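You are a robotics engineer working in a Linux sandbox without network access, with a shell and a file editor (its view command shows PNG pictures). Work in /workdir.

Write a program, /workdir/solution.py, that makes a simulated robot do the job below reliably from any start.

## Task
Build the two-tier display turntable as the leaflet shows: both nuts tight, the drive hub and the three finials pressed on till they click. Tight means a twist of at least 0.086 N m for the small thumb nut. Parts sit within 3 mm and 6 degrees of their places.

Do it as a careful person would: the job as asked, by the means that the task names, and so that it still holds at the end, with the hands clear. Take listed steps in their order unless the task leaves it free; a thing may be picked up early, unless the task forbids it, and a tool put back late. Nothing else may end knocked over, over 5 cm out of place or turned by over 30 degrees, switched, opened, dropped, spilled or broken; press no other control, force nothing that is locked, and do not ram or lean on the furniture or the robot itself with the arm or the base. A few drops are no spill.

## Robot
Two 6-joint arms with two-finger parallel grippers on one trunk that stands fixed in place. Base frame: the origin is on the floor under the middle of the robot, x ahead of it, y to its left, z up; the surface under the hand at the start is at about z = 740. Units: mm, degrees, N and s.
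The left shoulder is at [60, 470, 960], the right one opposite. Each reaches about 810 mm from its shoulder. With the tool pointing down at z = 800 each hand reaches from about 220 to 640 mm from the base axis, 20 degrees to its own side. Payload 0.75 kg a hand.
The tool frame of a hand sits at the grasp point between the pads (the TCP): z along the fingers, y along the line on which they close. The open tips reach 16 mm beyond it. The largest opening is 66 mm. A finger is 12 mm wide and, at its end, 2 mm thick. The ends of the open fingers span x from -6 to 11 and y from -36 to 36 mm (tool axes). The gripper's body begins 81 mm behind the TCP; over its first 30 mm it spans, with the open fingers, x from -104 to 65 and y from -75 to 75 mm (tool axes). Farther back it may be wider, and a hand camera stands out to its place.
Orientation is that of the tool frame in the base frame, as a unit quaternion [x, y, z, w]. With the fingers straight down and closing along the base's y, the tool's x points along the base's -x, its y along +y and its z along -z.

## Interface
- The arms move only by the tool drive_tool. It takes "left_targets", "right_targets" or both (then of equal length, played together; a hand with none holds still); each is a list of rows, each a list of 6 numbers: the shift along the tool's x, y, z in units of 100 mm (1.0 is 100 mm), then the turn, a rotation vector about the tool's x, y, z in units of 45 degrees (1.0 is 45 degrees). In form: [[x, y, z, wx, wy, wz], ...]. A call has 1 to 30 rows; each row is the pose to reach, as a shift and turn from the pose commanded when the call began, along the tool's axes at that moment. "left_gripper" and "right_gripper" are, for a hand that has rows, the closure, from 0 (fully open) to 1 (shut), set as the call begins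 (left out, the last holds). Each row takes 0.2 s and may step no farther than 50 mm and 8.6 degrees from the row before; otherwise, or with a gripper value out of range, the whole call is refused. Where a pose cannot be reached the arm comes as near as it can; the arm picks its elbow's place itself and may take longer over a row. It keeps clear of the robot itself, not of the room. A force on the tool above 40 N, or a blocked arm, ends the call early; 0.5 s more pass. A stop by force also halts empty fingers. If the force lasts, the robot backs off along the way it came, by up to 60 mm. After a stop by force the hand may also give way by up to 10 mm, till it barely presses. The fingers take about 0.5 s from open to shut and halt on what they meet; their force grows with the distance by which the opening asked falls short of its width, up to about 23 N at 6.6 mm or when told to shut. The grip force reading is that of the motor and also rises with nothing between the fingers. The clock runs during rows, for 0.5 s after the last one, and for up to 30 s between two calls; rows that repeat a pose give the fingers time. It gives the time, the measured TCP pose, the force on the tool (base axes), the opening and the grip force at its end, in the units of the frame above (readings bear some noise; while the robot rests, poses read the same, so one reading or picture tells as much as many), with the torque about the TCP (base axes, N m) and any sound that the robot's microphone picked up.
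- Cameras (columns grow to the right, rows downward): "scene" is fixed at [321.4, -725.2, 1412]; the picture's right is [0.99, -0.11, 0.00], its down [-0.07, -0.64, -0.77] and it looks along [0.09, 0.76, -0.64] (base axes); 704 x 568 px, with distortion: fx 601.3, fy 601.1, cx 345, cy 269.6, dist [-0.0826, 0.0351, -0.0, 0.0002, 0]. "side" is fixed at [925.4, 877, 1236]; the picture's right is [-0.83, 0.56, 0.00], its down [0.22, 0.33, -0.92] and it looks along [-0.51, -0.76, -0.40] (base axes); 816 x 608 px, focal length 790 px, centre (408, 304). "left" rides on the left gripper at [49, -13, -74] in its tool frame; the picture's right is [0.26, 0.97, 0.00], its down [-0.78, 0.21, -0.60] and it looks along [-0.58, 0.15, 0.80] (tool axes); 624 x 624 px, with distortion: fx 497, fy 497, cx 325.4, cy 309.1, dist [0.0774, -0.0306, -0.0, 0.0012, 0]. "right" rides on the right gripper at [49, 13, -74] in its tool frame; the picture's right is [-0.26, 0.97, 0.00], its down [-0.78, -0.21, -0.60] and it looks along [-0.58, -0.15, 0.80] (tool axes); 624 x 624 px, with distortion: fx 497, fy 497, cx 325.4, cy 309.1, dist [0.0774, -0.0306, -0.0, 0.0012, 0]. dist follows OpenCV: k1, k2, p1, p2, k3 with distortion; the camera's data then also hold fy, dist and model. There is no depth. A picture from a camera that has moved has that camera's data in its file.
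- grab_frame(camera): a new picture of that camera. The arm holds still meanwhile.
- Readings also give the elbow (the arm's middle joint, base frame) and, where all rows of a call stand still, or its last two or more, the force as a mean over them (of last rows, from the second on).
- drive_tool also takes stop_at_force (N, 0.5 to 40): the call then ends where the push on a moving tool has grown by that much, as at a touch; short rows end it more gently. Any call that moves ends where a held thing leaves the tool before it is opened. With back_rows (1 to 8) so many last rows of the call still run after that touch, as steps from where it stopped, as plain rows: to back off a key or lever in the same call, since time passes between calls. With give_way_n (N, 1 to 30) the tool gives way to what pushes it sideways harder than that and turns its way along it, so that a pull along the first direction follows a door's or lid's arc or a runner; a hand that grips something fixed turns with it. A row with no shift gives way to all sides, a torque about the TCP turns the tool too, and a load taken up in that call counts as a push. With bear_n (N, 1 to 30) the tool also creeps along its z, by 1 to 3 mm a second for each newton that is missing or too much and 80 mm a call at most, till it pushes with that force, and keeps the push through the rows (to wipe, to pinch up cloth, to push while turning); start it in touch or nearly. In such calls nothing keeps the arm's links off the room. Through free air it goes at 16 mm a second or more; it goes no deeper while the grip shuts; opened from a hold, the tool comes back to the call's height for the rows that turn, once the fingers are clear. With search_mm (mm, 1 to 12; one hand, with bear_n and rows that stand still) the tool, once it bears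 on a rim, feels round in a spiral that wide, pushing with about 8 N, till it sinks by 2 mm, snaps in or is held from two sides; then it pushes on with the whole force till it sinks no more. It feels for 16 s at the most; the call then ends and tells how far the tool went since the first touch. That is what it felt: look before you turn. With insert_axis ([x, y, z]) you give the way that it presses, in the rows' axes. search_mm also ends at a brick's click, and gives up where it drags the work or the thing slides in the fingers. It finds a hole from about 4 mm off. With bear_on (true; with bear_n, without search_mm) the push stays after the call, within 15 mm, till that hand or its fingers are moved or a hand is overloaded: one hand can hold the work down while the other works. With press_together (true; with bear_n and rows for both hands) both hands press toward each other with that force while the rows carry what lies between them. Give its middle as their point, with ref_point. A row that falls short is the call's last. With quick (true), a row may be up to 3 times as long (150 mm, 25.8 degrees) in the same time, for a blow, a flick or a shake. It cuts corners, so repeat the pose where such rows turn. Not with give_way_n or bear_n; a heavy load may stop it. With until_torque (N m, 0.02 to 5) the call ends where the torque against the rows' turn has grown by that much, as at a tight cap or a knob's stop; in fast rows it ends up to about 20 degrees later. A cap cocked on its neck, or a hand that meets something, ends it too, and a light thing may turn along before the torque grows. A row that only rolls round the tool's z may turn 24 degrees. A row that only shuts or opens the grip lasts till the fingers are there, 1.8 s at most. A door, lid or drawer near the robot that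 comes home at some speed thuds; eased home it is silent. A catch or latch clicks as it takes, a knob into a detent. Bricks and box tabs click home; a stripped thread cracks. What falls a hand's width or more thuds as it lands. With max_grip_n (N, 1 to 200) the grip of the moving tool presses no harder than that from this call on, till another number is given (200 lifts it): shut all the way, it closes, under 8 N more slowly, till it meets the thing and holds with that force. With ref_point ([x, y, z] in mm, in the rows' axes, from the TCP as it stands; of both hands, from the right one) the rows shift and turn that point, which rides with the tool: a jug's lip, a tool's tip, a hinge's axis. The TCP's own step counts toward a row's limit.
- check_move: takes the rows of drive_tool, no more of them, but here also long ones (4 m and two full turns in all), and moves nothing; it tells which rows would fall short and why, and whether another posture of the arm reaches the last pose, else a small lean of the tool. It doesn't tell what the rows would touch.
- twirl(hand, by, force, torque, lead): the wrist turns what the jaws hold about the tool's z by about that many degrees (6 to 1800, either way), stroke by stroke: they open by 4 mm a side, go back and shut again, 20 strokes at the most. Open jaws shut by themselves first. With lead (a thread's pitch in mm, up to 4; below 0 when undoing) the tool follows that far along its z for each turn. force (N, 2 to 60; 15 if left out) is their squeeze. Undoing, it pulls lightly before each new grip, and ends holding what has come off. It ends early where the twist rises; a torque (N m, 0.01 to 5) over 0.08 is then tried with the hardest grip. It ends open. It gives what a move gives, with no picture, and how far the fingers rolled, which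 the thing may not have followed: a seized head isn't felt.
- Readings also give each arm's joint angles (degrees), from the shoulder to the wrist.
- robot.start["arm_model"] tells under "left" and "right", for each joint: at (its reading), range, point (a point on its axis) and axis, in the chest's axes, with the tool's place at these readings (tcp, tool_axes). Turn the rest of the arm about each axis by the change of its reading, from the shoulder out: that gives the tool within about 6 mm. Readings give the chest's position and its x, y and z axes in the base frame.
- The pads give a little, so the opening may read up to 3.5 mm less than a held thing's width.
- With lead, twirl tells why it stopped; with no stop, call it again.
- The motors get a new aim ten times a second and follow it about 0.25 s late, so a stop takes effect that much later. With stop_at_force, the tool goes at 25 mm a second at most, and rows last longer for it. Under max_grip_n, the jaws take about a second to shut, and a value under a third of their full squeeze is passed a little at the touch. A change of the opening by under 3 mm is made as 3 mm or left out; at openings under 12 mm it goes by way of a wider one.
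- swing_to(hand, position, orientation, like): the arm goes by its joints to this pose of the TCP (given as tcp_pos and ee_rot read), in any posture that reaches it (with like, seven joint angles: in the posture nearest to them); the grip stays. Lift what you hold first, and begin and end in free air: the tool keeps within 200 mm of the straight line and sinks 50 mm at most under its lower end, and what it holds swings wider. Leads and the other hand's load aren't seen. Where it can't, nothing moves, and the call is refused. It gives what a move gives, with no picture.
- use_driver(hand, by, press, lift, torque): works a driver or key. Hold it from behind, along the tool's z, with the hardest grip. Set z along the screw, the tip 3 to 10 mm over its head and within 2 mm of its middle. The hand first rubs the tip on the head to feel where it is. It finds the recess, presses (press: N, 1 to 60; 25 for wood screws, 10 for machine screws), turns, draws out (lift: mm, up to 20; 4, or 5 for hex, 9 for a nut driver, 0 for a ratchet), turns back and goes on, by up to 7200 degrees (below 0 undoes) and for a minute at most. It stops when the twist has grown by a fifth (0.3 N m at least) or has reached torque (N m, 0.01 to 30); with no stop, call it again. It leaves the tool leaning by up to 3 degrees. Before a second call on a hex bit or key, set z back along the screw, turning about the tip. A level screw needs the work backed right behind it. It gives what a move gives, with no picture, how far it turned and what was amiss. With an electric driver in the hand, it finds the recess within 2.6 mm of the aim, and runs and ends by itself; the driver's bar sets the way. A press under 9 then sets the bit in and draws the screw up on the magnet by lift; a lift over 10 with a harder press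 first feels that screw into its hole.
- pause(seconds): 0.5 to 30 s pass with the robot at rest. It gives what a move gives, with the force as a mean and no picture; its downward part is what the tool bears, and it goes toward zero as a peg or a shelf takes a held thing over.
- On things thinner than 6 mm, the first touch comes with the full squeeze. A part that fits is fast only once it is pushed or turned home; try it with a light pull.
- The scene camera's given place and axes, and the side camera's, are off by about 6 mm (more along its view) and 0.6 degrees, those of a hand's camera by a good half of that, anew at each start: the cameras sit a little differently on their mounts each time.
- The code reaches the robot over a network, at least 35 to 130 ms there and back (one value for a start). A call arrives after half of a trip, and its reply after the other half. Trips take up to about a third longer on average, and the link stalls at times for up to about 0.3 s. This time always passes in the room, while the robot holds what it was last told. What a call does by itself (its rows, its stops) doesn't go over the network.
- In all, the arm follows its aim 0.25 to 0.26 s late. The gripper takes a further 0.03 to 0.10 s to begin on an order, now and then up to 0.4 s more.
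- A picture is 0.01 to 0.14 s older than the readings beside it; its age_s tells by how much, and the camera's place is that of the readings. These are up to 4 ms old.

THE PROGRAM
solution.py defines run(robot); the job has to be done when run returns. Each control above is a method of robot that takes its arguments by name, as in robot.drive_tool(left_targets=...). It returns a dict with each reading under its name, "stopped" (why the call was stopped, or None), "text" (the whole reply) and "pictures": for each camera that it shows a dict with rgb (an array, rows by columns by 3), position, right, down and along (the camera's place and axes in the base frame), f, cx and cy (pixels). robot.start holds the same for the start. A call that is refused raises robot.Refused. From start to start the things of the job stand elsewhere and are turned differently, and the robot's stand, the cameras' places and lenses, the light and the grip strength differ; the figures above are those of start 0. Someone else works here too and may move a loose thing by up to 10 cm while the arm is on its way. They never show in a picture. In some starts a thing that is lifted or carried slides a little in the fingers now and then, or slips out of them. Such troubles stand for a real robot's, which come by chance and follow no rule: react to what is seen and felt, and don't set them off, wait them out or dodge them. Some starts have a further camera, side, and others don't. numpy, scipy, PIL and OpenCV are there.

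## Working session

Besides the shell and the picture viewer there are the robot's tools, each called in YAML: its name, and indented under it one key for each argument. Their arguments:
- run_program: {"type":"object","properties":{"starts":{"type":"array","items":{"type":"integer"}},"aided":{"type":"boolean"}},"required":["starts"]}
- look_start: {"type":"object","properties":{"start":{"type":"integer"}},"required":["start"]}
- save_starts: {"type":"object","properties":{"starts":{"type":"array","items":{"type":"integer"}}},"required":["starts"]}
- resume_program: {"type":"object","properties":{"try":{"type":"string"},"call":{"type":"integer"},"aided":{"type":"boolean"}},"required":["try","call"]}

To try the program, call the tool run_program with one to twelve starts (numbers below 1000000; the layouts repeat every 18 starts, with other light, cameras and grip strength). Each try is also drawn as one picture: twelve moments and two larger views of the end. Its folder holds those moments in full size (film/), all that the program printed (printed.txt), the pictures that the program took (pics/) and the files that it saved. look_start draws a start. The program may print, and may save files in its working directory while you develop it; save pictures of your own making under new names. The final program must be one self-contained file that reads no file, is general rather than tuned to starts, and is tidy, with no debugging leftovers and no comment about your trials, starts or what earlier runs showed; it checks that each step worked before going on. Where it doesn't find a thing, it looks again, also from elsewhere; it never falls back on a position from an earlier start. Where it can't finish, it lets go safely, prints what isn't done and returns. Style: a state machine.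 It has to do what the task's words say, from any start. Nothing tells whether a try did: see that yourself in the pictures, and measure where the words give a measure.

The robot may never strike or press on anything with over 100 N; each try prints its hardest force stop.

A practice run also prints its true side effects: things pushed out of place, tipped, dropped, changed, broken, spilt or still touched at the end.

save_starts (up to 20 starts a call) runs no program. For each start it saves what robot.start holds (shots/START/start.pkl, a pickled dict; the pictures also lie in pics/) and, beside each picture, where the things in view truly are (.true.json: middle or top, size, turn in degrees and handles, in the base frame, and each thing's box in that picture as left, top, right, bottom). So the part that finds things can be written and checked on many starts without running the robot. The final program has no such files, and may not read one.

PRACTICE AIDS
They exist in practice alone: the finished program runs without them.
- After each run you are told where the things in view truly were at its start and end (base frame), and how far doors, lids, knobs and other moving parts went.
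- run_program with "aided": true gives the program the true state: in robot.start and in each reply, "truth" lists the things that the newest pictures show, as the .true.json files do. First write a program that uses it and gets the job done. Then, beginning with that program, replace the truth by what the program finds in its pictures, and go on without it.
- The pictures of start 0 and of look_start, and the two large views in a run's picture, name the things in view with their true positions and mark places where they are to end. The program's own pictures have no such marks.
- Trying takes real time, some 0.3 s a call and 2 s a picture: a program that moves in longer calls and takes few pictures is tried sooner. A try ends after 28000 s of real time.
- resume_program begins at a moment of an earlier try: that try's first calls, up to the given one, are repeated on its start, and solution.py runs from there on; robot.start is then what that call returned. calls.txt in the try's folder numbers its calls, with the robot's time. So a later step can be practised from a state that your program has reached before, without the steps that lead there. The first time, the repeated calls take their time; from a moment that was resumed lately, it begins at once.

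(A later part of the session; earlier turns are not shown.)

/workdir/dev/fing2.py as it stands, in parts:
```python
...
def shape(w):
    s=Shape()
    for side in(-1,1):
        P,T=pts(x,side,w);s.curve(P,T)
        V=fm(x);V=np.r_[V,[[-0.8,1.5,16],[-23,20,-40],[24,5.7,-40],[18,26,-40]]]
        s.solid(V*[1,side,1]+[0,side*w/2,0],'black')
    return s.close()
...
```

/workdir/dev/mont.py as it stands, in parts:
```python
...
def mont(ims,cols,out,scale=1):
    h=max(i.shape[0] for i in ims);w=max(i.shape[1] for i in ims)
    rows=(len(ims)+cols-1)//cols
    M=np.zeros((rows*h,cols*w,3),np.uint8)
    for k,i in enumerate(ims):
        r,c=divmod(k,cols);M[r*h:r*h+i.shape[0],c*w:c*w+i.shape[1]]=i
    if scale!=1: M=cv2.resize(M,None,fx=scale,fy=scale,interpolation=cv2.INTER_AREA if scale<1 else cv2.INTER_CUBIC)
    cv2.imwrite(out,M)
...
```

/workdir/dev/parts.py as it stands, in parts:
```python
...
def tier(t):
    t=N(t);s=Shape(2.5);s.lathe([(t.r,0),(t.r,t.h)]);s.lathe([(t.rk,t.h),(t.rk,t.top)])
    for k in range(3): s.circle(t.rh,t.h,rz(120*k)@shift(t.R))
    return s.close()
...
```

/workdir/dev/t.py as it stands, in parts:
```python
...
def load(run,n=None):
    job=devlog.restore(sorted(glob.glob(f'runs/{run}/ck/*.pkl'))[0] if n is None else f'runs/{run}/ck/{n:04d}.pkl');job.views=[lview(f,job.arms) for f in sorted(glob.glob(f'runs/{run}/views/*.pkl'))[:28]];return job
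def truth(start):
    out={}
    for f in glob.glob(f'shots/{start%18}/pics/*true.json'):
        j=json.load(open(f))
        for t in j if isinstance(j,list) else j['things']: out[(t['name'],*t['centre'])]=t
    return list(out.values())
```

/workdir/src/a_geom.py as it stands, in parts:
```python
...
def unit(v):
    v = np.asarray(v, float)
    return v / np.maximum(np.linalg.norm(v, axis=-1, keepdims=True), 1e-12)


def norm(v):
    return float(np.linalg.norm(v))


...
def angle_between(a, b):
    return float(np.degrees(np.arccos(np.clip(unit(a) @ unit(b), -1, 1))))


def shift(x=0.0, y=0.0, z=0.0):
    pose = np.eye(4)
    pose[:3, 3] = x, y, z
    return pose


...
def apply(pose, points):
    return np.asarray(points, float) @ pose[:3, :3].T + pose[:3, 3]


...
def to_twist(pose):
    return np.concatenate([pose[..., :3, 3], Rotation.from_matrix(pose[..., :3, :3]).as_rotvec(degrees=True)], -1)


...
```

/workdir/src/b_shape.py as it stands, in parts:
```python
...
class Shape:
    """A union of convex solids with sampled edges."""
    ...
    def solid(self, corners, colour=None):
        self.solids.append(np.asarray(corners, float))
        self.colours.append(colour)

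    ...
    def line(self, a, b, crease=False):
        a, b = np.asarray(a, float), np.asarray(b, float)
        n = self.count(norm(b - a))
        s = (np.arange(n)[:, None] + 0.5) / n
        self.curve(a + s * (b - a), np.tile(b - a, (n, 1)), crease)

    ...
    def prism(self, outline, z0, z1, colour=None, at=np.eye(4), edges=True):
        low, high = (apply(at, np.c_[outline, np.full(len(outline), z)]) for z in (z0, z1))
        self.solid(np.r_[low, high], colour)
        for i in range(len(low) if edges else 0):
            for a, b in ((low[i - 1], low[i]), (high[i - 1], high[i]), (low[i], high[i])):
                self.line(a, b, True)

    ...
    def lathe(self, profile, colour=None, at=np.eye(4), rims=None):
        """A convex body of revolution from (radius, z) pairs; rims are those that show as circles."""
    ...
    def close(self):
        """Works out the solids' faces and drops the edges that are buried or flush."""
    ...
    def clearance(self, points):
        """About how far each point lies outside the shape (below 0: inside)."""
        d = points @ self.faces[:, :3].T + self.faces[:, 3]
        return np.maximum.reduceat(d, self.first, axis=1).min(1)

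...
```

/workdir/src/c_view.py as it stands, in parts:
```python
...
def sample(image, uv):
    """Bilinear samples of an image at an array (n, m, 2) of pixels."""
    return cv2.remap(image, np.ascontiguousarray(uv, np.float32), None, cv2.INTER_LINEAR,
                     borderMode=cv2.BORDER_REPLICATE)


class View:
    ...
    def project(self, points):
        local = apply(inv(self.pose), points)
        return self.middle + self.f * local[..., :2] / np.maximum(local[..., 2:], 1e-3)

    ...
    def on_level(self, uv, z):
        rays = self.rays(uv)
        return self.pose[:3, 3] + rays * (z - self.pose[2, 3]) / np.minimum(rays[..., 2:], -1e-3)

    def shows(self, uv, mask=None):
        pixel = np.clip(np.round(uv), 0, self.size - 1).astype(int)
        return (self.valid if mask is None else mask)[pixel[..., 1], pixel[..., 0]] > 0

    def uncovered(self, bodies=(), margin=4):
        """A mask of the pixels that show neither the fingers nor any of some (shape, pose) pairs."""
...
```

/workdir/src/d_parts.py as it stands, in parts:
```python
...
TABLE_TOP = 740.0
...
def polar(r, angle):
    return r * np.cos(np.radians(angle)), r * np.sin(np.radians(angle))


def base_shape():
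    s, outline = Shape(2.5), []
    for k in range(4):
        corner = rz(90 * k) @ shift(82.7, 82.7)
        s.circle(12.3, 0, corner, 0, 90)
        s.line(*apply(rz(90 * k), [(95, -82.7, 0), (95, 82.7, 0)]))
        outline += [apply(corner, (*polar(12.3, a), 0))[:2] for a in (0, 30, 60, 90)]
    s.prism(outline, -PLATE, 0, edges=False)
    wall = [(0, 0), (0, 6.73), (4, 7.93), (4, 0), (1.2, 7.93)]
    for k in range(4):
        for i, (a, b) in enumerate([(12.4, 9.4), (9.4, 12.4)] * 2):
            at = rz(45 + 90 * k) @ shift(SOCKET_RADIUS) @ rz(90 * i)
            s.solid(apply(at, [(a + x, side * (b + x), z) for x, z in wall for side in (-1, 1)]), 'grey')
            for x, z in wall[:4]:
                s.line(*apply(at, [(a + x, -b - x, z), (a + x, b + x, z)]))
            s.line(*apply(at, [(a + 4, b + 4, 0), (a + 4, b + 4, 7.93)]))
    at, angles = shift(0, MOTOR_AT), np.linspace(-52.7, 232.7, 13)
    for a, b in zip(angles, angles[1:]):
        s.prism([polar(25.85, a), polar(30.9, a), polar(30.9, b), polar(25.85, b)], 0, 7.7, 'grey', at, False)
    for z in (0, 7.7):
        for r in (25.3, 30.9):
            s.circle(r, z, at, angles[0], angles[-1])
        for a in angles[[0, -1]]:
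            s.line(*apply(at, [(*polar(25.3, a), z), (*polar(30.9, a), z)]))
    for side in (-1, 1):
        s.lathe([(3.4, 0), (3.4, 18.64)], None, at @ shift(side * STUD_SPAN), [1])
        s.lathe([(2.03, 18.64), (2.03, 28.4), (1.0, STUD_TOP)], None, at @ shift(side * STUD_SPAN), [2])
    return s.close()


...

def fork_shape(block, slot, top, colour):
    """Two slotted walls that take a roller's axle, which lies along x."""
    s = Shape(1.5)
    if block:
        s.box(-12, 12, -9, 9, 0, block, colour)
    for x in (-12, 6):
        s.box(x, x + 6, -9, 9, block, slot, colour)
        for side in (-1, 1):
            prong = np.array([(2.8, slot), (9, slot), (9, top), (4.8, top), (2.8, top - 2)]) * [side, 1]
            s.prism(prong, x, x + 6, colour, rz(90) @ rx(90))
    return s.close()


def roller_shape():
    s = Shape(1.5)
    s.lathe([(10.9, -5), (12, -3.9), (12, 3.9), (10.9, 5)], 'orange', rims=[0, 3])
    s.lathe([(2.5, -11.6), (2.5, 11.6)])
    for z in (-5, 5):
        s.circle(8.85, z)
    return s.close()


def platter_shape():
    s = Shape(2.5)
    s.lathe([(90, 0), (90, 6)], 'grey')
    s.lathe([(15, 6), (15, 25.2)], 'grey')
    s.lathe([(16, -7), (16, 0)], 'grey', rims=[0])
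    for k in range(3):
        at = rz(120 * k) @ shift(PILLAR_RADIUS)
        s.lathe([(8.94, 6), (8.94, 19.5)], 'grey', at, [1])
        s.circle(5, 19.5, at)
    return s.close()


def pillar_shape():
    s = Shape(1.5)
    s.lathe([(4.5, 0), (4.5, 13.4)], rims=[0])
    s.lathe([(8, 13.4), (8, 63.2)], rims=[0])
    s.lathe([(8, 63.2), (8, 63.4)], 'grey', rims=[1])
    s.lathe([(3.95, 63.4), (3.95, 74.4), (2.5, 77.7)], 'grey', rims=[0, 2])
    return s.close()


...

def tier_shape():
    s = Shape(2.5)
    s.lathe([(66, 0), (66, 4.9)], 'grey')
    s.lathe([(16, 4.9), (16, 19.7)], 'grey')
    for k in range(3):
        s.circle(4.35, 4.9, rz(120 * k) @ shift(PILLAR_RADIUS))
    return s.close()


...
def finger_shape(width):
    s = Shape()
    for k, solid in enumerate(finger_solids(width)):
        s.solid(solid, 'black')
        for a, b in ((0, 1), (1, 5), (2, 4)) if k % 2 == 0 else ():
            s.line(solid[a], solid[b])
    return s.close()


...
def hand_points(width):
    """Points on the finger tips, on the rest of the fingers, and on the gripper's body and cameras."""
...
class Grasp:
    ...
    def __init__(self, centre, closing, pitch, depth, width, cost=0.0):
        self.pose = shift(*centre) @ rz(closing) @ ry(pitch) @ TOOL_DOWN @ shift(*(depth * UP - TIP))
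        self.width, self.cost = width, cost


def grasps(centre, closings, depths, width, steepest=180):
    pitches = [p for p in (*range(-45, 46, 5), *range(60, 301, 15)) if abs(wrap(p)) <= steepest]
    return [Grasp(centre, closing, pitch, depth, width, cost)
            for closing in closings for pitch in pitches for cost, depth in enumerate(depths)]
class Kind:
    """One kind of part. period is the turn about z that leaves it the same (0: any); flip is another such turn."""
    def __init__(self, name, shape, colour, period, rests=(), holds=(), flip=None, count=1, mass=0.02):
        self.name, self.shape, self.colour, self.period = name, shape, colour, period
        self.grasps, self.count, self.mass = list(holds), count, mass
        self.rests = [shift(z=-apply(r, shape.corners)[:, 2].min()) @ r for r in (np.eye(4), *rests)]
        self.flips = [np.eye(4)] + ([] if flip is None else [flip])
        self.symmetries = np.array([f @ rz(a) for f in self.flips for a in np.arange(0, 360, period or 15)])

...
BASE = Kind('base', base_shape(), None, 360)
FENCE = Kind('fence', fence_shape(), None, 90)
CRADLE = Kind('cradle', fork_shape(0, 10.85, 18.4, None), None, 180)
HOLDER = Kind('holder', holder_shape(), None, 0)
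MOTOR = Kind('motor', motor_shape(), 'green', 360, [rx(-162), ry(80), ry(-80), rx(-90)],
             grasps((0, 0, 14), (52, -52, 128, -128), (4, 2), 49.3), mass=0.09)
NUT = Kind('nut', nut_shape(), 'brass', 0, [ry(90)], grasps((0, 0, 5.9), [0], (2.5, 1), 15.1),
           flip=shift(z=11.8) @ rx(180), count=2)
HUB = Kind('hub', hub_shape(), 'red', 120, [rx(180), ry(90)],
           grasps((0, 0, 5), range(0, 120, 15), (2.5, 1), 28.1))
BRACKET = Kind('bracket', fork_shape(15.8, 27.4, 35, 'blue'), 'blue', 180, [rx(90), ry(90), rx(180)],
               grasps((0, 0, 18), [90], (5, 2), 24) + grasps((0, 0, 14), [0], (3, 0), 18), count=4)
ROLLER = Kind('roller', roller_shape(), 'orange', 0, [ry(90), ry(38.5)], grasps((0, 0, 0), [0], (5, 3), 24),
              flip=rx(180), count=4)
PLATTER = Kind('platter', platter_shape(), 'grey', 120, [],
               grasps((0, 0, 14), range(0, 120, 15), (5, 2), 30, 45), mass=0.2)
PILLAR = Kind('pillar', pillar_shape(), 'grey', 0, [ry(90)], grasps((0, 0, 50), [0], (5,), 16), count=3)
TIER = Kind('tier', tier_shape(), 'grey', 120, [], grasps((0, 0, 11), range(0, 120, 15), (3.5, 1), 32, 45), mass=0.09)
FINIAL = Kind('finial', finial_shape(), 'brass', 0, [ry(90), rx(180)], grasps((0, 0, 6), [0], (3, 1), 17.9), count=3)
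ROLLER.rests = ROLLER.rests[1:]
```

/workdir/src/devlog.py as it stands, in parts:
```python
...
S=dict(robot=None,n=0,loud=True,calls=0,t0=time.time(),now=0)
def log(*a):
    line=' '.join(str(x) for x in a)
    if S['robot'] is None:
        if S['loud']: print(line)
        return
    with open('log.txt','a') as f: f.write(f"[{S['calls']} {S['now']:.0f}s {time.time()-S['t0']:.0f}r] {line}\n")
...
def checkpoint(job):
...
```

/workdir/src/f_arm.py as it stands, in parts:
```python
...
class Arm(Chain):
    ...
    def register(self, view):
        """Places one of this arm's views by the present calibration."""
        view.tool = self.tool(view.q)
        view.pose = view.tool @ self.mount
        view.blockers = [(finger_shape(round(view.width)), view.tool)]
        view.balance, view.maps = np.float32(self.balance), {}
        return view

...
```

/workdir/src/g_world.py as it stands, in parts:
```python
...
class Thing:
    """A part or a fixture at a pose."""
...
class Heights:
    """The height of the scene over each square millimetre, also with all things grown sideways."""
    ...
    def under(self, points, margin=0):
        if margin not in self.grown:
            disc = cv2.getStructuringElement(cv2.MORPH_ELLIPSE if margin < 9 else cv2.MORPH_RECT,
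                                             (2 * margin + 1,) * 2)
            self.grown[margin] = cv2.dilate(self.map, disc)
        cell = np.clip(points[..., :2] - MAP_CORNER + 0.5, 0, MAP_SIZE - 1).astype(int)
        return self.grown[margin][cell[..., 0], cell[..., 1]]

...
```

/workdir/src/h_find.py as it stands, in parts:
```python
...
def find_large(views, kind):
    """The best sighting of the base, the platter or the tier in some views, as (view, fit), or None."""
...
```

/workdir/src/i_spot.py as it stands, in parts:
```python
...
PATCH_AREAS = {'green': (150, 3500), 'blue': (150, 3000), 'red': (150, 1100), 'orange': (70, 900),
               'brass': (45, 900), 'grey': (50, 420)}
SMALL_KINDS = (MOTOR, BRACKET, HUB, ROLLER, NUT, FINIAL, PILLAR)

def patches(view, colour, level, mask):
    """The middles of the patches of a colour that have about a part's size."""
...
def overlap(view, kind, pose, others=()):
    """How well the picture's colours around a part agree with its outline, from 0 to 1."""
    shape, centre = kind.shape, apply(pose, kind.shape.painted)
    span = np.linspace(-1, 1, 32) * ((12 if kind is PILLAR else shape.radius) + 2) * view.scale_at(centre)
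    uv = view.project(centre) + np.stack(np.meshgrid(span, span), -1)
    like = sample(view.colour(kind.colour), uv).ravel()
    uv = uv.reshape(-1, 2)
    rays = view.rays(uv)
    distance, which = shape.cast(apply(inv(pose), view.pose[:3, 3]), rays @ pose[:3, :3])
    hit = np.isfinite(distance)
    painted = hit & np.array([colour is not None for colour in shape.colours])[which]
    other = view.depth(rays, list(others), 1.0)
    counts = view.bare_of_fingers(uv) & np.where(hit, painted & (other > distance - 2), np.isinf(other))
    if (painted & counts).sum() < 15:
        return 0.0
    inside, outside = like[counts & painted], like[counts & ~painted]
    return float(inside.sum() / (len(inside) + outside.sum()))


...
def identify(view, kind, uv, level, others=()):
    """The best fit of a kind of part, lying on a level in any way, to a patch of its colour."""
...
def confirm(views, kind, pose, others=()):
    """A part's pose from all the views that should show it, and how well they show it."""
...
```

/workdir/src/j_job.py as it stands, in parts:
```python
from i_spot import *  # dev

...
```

View /workdir/dev/v/a.png

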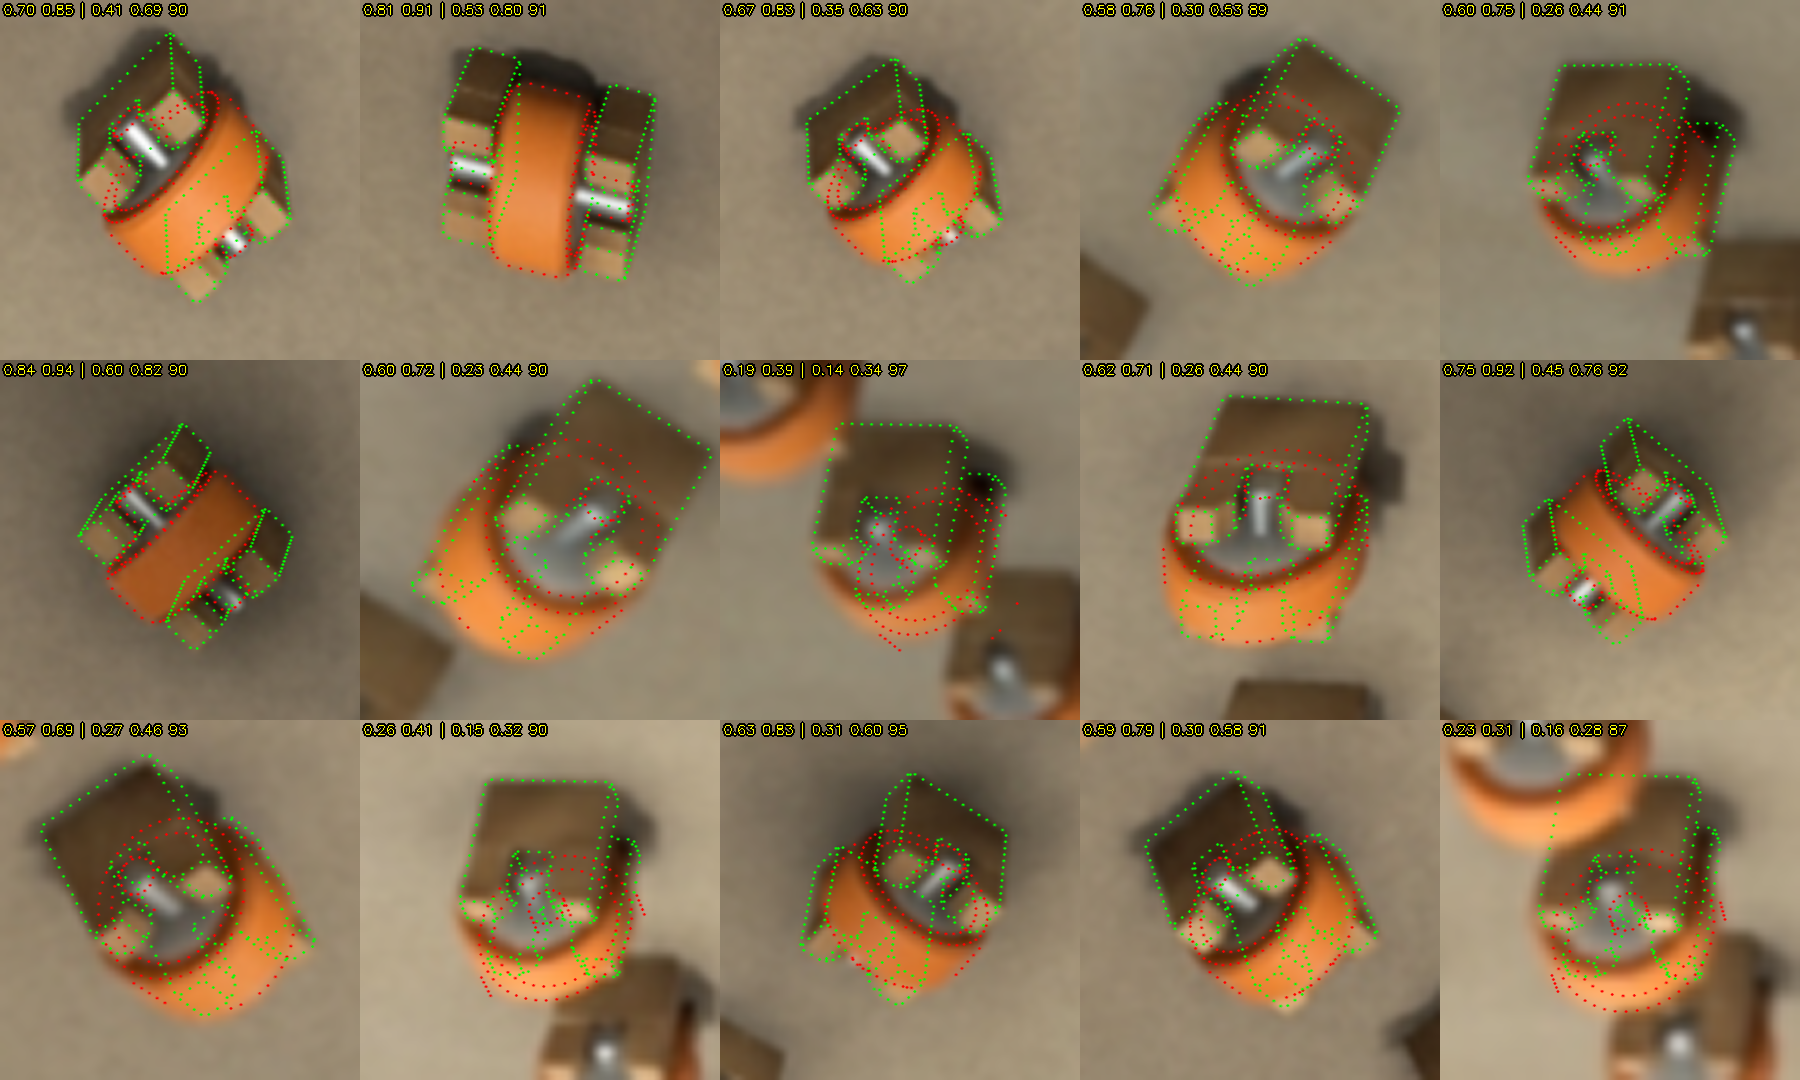

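```bash
cd /workdir; export OMP_NUM_THREADS=1 OPENBLAS_NUM_THREADS=1; python - <<'E'
def sub(f,a,b,n=1):
    s=open(f).read();assert a in s,(f,a);open(f,'w').write(s.replace(a,b) if n==0 else s.replace(a,b,n))
f='src/d_parts.py'
s=open(f).read()
a=s.index('def fork_shape');b=s.index('def platter_shape')
s=s[:a]+'''def fork_shape(block, slot, top, colour):
    """Two slotted walls that take a roller's axle, which lies along x."""
    s = Shape(1.5)
    if block:
        s.box(-12, 12, -9, 9, 0, block, colour)
    for x in (-12, 6):
        s.box(x, x + 6, -9, 9, block, slot, colour)
        for side in (-1, 1):
            prong = np.array([(2.8, slot), (9, slot), (9, top), (4.8, top), (2.8, top - 2)]) * [side, 1]
            s.prism(prong, x, x + 6, colour, rz(90) @ rx(90))
    return s


def roller_shape(s, at=np.eye(4)):
    s.lathe([(10.9, -5), (12, -3.9), (12, 3.9), (10.9, 5)], 'orange', at, [0, 3])
    s.lathe([(8.85, -5.1), (8.85, 5.1)], None, at)
    s.lathe([(2.5, -11.6), (2.5, 11.6)], None, at)
    return s


'''+s[b:]
a=s.index('def pillar_shape');b=s.index('def tier_shape')
s=s[:a]+'''def pillar_shape(s):
    s.lathe([(4.5, 0), (4.5, 13.4)], rims=[0])
    s.lathe([(8, 13.4), (8, 63.2)], rims=[0])
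    s.lathe([(8, 63.2), (8, 63.4)], 'grey', rims=[1])
    s.lathe([(3.95, 63.4), (3.95, 74.4), (2.5, 77.7)], 'grey', rims=[0, 2])
    return s


def holder_shape():
    s = Shape(1.5)
    s.lathe([(12.4, 0), (12.4, 13)])
    return s


def cradle_shape():
    return fork_shape(0, 10.85, 18.4, None)


'''+s[b:]
s=s.replace('    return s.close()\n','    return s\n').replace('''            s.line(solid[a], solid[b])
    return s
''','''            s.line(solid[a], solid[b])
    return s.close()
''')
s=s.replace('self.name, self.shape, self.colour, self.period = name, shape, colour, period','self.name, self.shape, self.colour, self.period = name, shape.close(), colour, period')
s=s.replace("self.grasps, self.count, self.mass = list(holds), count, mass","self.count, self.mass = count, mass\n        self.grasps = [grasp for grasp in holds if grasp.clears(shape)]")
s=s.replace('''        self.width, self.cost = width, cost
''','''        self.width, self.cost = width, cost

    def clears(self, shape):
        tips, fingers, body = (apply(self.pose, points) for points in hand_points(round(self.width + 2)))
        return shape.clearance(np.r_[tips, fingers]).min() > 0.3 and shape.clearance(body).min() > 6
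''')
s=s.replace("CRADLE = Kind('cradle', fork_shape(0, 10.85, 18.4, None), None, 180)","CRADLE = Kind('cradle', cradle_shape(), None, 180)")
s=s.replace("roller_shape(), 'orange'","roller_shape(Shape()), 'orange'").replace("pillar_shape(), 'grey'","pillar_shape(Shape()), 'grey'")
s=s.replace("ROLLER.rests = ROLLER.rests[1:]","""ROLLER.rests, PILLAR.rests = ROLLER.rests[1:], PILLAR.rests[1:]
IN_CRADLE = shift(z=13.35) @ ry(90)
CRADLED = Kind('cradled', roller_shape(cradle_shape(), IN_CRADLE), 'orange', 180)
STANDING = Kind('standing', pillar_shape(holder_shape()), 'grey', 0)
SEATS = {ROLLER: (CRADLE, IN_CRADLE), PILLAR: (HOLDER, np.eye(4))}
SEATED = {CRADLED: ROLLER, STANDING: PILLAR}""")
open(f,'w').write(s)
f='src/i_spot.py'
sub(f,"SMALL_KINDS = (MOTOR, BRACKET, HUB, ROLLER, NUT, FINIAL, PILLAR)","SMALL_KINDS = (MOTOR, BRACKET, HUB, CRADLED, ROLLER, NUT, FINIAL, STANDING, PILLAR)")
sub(f,"(12 if kind is PILLAR else shape.radius)","(12 if kind.colour == 'grey' else shape.radius)")
E
cat > src/j_scene.py <<'E'
from i_spot import *  # dev

# ---------------------------------------------------------------------------
# What is known of the table
# ---------------------------------------------------------------------------

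CELL = 5
CELLS = np.stack(np.meshgrid(np.arange(240, 760, CELL), np.arange(-760, 800, CELL), indexing='ij'), -1)
PARTS = (MOTOR, NUT, HUB, BRACKET, ROLLER, PLATTER, PILLAR, TIER, FINIAL)


class Scene:
    """The things that were found, and which cells of the table were seen, and seen bare."""

    def __init__(self):
        self.things, self.floor = [], TABLE_TOP + 9
        self.seen, self.bare = np.zeros(CELLS.shape[:2], bool), np.zeros(CELLS.shape[:2], bool)

    def all(self, kind):
        return [thing for thing in self.things if thing.kind is kind]

    def missing(self):
        return [kind for kind in PARTS if len(self.all(kind)) < kind.count]

    def heights(self, without=None):
        return Heights([thing for thing in self.things if thing is not without], self.floor, without)

    def around(self, view, point, radius, without=()):
        """The bodies that may hide something near a point, or lie close behind it."""
        ray = unit(point - view.pose[:3, 3])
        return [thing.body for thing in self.things if thing not in without and thing.kind is not FENCE
                and norm(np.cross(thing.centre - point, ray)) < thing.kind.shape.radius + radius]

    def level_at(self, view, uv):
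        """The level of the surface on which a small part lies that shows at these pixels."""
        for kind, top, radius in ((TIER, 4.9, 66), (PLATTER, 6, 90), (BASE, 0, 95)):
            for thing in self.all(kind):
                spot = apply(inv(thing.pose), view.on_level(uv, thing.pose[2, 3] + top + 8))[:2]
                if np.linalg.norm(spot, np.inf if kind is BASE else 2) < radius:
                    return apply(thing.pose, [*spot, top])[2]
        return self.floor

    def add(self, kind, pose):
        if kind in SEATED:
            kind = SEATED[kind]
            seat, inside = SEATS[kind]
            if not any(norm(thing.pose[:2, 3] - pose[:2, 3]) < 10 for thing in self.all(seat)):
                self.things.append(Thing(seat, pose))
            pose = pose @ inside
        self.things.append(Thing(kind, pose))
        log('found', kind.name, self.things[-1].centre.round(), to_twist(pose)[3:].round())  # dev

    def scan(self, views):
        """Looks for the missing parts in some views; clear sightings are taken first."""
        for kind in (PLATTER, TIER):
            sighting = find_large(views, kind) if kind in self.missing() else None
            if sighting:
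                self.add(kind, sighting[1].pose)
        doubtful = []
        for colour in PATCH_AREAS:
            for view in views:
                kinds = [kind for kind in SMALL_KINDS if kind.colour == colour]
                if any(SEATED.get(kind, kind) in self.missing() for kind in kinds):
                    doubtful += self.scan_view(view, views, kinds)
        for _, kind, pose in sorted(doubtful, key=lambda option: -option[0]):
            if SEATED.get(kind, kind) in self.missing() and not self.taken(kind, pose):
                self.add(kind, pose)

    def scan_view(self, view, views, kinds):
        doubtful, colour = [], kinds[0].colour
        alike = [thing.body for thing in self.things if colour in thing.kind.shape.colours]
        for uv in patches(view, colour, self.floor, view.uncovered(alike, 3)):
            level, options = self.level_at(view, uv), []
            others = self.around(view, view.on_level(uv, level + 15), 50)
            for kind in kinds:
                fit = identify(view, kind, uv, level, others)
                if fit.score > 0.2 and not self.taken(kind, fit.pose) and fit.pose[0, 3] < CELLS[-1, 0, 0]:
                    pose, score = confirm(views, kind, fit.pose, others)
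                    options.append((score * (0.75 if kind is PILLAR else 1), kind, pose))
            score, kind, pose = max(options, key=lambda option: option[0], default=(0, None, None))
            if score > 0.2: log('  patch', view.number, [(k.name, round(s, 2)) for s, k, _ in options], pose[:3, 3].round())  # dev
            if score > 0.5 and SEATED.get(kind, kind) in self.missing():
                self.add(kind, pose)
            elif score > 0.3:
                doubtful.append((score, kind, pose))
        return doubtful

    def taken(self, kind, pose):
        """Whether a known part already stands there."""
        centre = apply(pose, kind.shape.centre)
        return any(thing.kind in PARTS and thing.kind.shape.clearance(apply(inv(thing.pose), [centre]))[0] < 3
                   for thing in self.things)

    def chart(self, view):
        """Notes which cells of the table a view shows, and which of them are bare mat."""
        points = np.dstack([CELLS, np.full(CELLS.shape[:2], self.floor)])
        uv = view.project(points)
        shown = view.shows(uv, view.uncovered([thing.body for thing in self.things]))
        shown &= (np.linalg.norm(points - view.pose[:3, 3], axis=2) < 500) & (apply(inv(view.pose), points)[..., 2] > 0)
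        lab = sample(cv2.GaussianBlur(view.lab, (0, 0), 1.5), uv)
        step = np.linalg.norm(cv2.morphologyEx(lab, cv2.MORPH_GRADIENT, np.ones((2, 2))), axis=2)
        self.seen |= shown
        self.bare[shown] = (step < 0.09 * (lab[..., 0] + 30))[shown]

    def free_spots(self, radius, heights):
        """The points of the mat that are bare for that far around."""
        flat = self.bare & (heights.under(CELLS, 3) < self.floor + 1)
        standing = [thing.centre[:2] for thing in self.things if abs(thing.bottom - self.floor) < 3]
        hull = ConvexHull([spot + polar(25, a) for spot in standing for a in range(0, 360, 60)]).equations
        inside = (CELLS @ hull[:, :2].T + hull[:, 2]).max(2) < 0
        room = cv2.distanceTransform(np.pad(np.uint8(flat), 1), cv2.DIST_L2, 5)[1:-1, 1:-1] * CELL
        return CELLS[inside & (room > radius)]
E
cat > dev/s1.py <<'E'
from t import *
from j_scene import *
def mk(run):
    job=load(run)
    if run<'014':
        for a in job.arms: a.balance=a.balance*np.array([1.12/1.19,1,.825/.8])
    for v in job.views: v.arm.register(v)
    sc=Scene();sc.floor=job.floor;sc.things=[job.base,Thing(FENCE,job.base.pose),job.tier];sc.scan(job.views)
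    for v in job.views: sc.chart(v)
    job.scene=sc;return job
if __name__=='__main__':
  print({k.name:len(k.grasps) for k in PARTS})
  ims=[]
  for run in sys.argv[1:]:
    devlog.S['loud']=False;t0=time.time();job=mk(run);sc=job.scene;st=int(run.split('start')[1])
    print(run,'time',round(time.time()-t0),'missing',[k.name for k in sc.missing()])
    T=truth(st);tier=[t for t in T if 'tier' in t['name']][0];off=job.tier.pose@inv(shift(*tier['centre'][:2],761))
    for t in T:
        c=apply(off,t['centre']);th=min((x for x in sc.things if x.kind.name in t['name'].split()[-1]),key=lambda x:norm(x.centre-c),default=None)
        if th is None or norm(th.centre-c)>(5 if th.kind in(MOTOR,PLATTER) else 3) or t['tilt']%90>1: print('  ',t['name'],c.round(),t['yaw'],t['tilt'],th and (th.centre.round(),round(angle_between(th.pose[:3,2],UP))))
    print('   ',[(x.kind.name,x.centre.round().tolist(),round(angle_between(x.pose[:3,2],UP))) for x in sc.things if x.kind in(HUB,FINIAL)])
    devlog.S['robot']=1;import os;os.chdir('runs/'+run);devlog.S['calls']=9999;devlog.checkpoint(job);os.chdir('../..');devlog.S['robot']=None
    H=sc.heights();im=np.dstack([sc.bare*120,sc.seen*60+sc.bare*60,(H.under(CELLS)>sc.floor+1)*255]).astype(np.uint8)
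    for c in sc.free_spots(25,H): im[(c[0]-240)//5,(c[1]+760)//5]=(255,255,0)
    ims.append(im[::-1,::-1])
  mont(ims,2,'dev/v/a.png',2.5)
E
sed -i 's/from i_spot import/from j_scene import/' src/j_job.py; python dev/s1.py 013_start{0,3,8,12,13,17}
```

```text
{'motor': 180, 'nut': 72, 'hub': 576, 'bracket': 144, 'roller': 72, 'platter': 296, 'pillar': 36, 'tier': 264, 'finial': 72}
013_start0 time 14 missing []
   black platter [523. 445. 773.] -32.0 4 (array([524., 448., 771.]), 5)
    [('hub', [310.0, 24.0, 762.0], 0), ('finial', [363.0, 62.0, 765.0], 0), ('finial', [427.0, -309.0, 765.0], 0), ('finial', [321.0, -328.0, 765.0], 0)]
013_start3 time 14 missing []
   black platter [559. 464. 767.] 142.0 6 (array([559., 464., 766.]), 6)
    [('hub', [374.0, -245.0, 755.0], 0), ('finial', [492.0, -162.0, 758.0], 0), ('finial', [310.0, 90.0, 758.0], 0), ('finial', [281.0, -227.0, 757.0], 0)]
013_start8 time 14 missing []
    [('hub', [353.0, 283.0, 750.0], 180), ('finial', [666.0, 125.0, 757.0], 0), ('finial', [361.0, -111.0, 759.0], 0), ('finial', [299.0, 16.0, 759.0], 0)]
013_start12 time 20 missing []
   green gear motor [ 534. -253.  764.] 9.0 15 (array([ 534., -253.,  763.]), 5)
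   black platter [530. 544. 766.] -19.0 4 (array([531., 543., 765.]), 4)
    [('hub', [354.0, 209.0, 756.0], 0), ('finial', [493.0, -164.0, 758.0], 0), ('finial', [362.0, -209.0, 758.0], 0), ('finial', [311.0, 17.0, 759.0], 0)]
013_start13 time 13 missing []
   black platter [573. 610. 766.] 127.0 4 (array([573., 610., 765.]), 4)
    [('hub', [518.0, -156.0, 750.0], 180), ('finial', [710.0, 156.0, 758.0], 0), ('finial', [361.0, -133.0, 759.0], 0), ('finial', [359.0, -96.0, 759.0], 0)]
013_start17 time 12 missing []
   black platter [532. 610. 769.] 109.0 6 (array([532., 610., 766.]), 6)
    [('hub', [594.0, 129.0, 757.0], 0), ('finial', [663.0, 84.0, 758.0], 0), ('finial', [695.0, 122.0, 759.0], 0), ('finial', [636.0, 143.0, 758.0], 0)]
```

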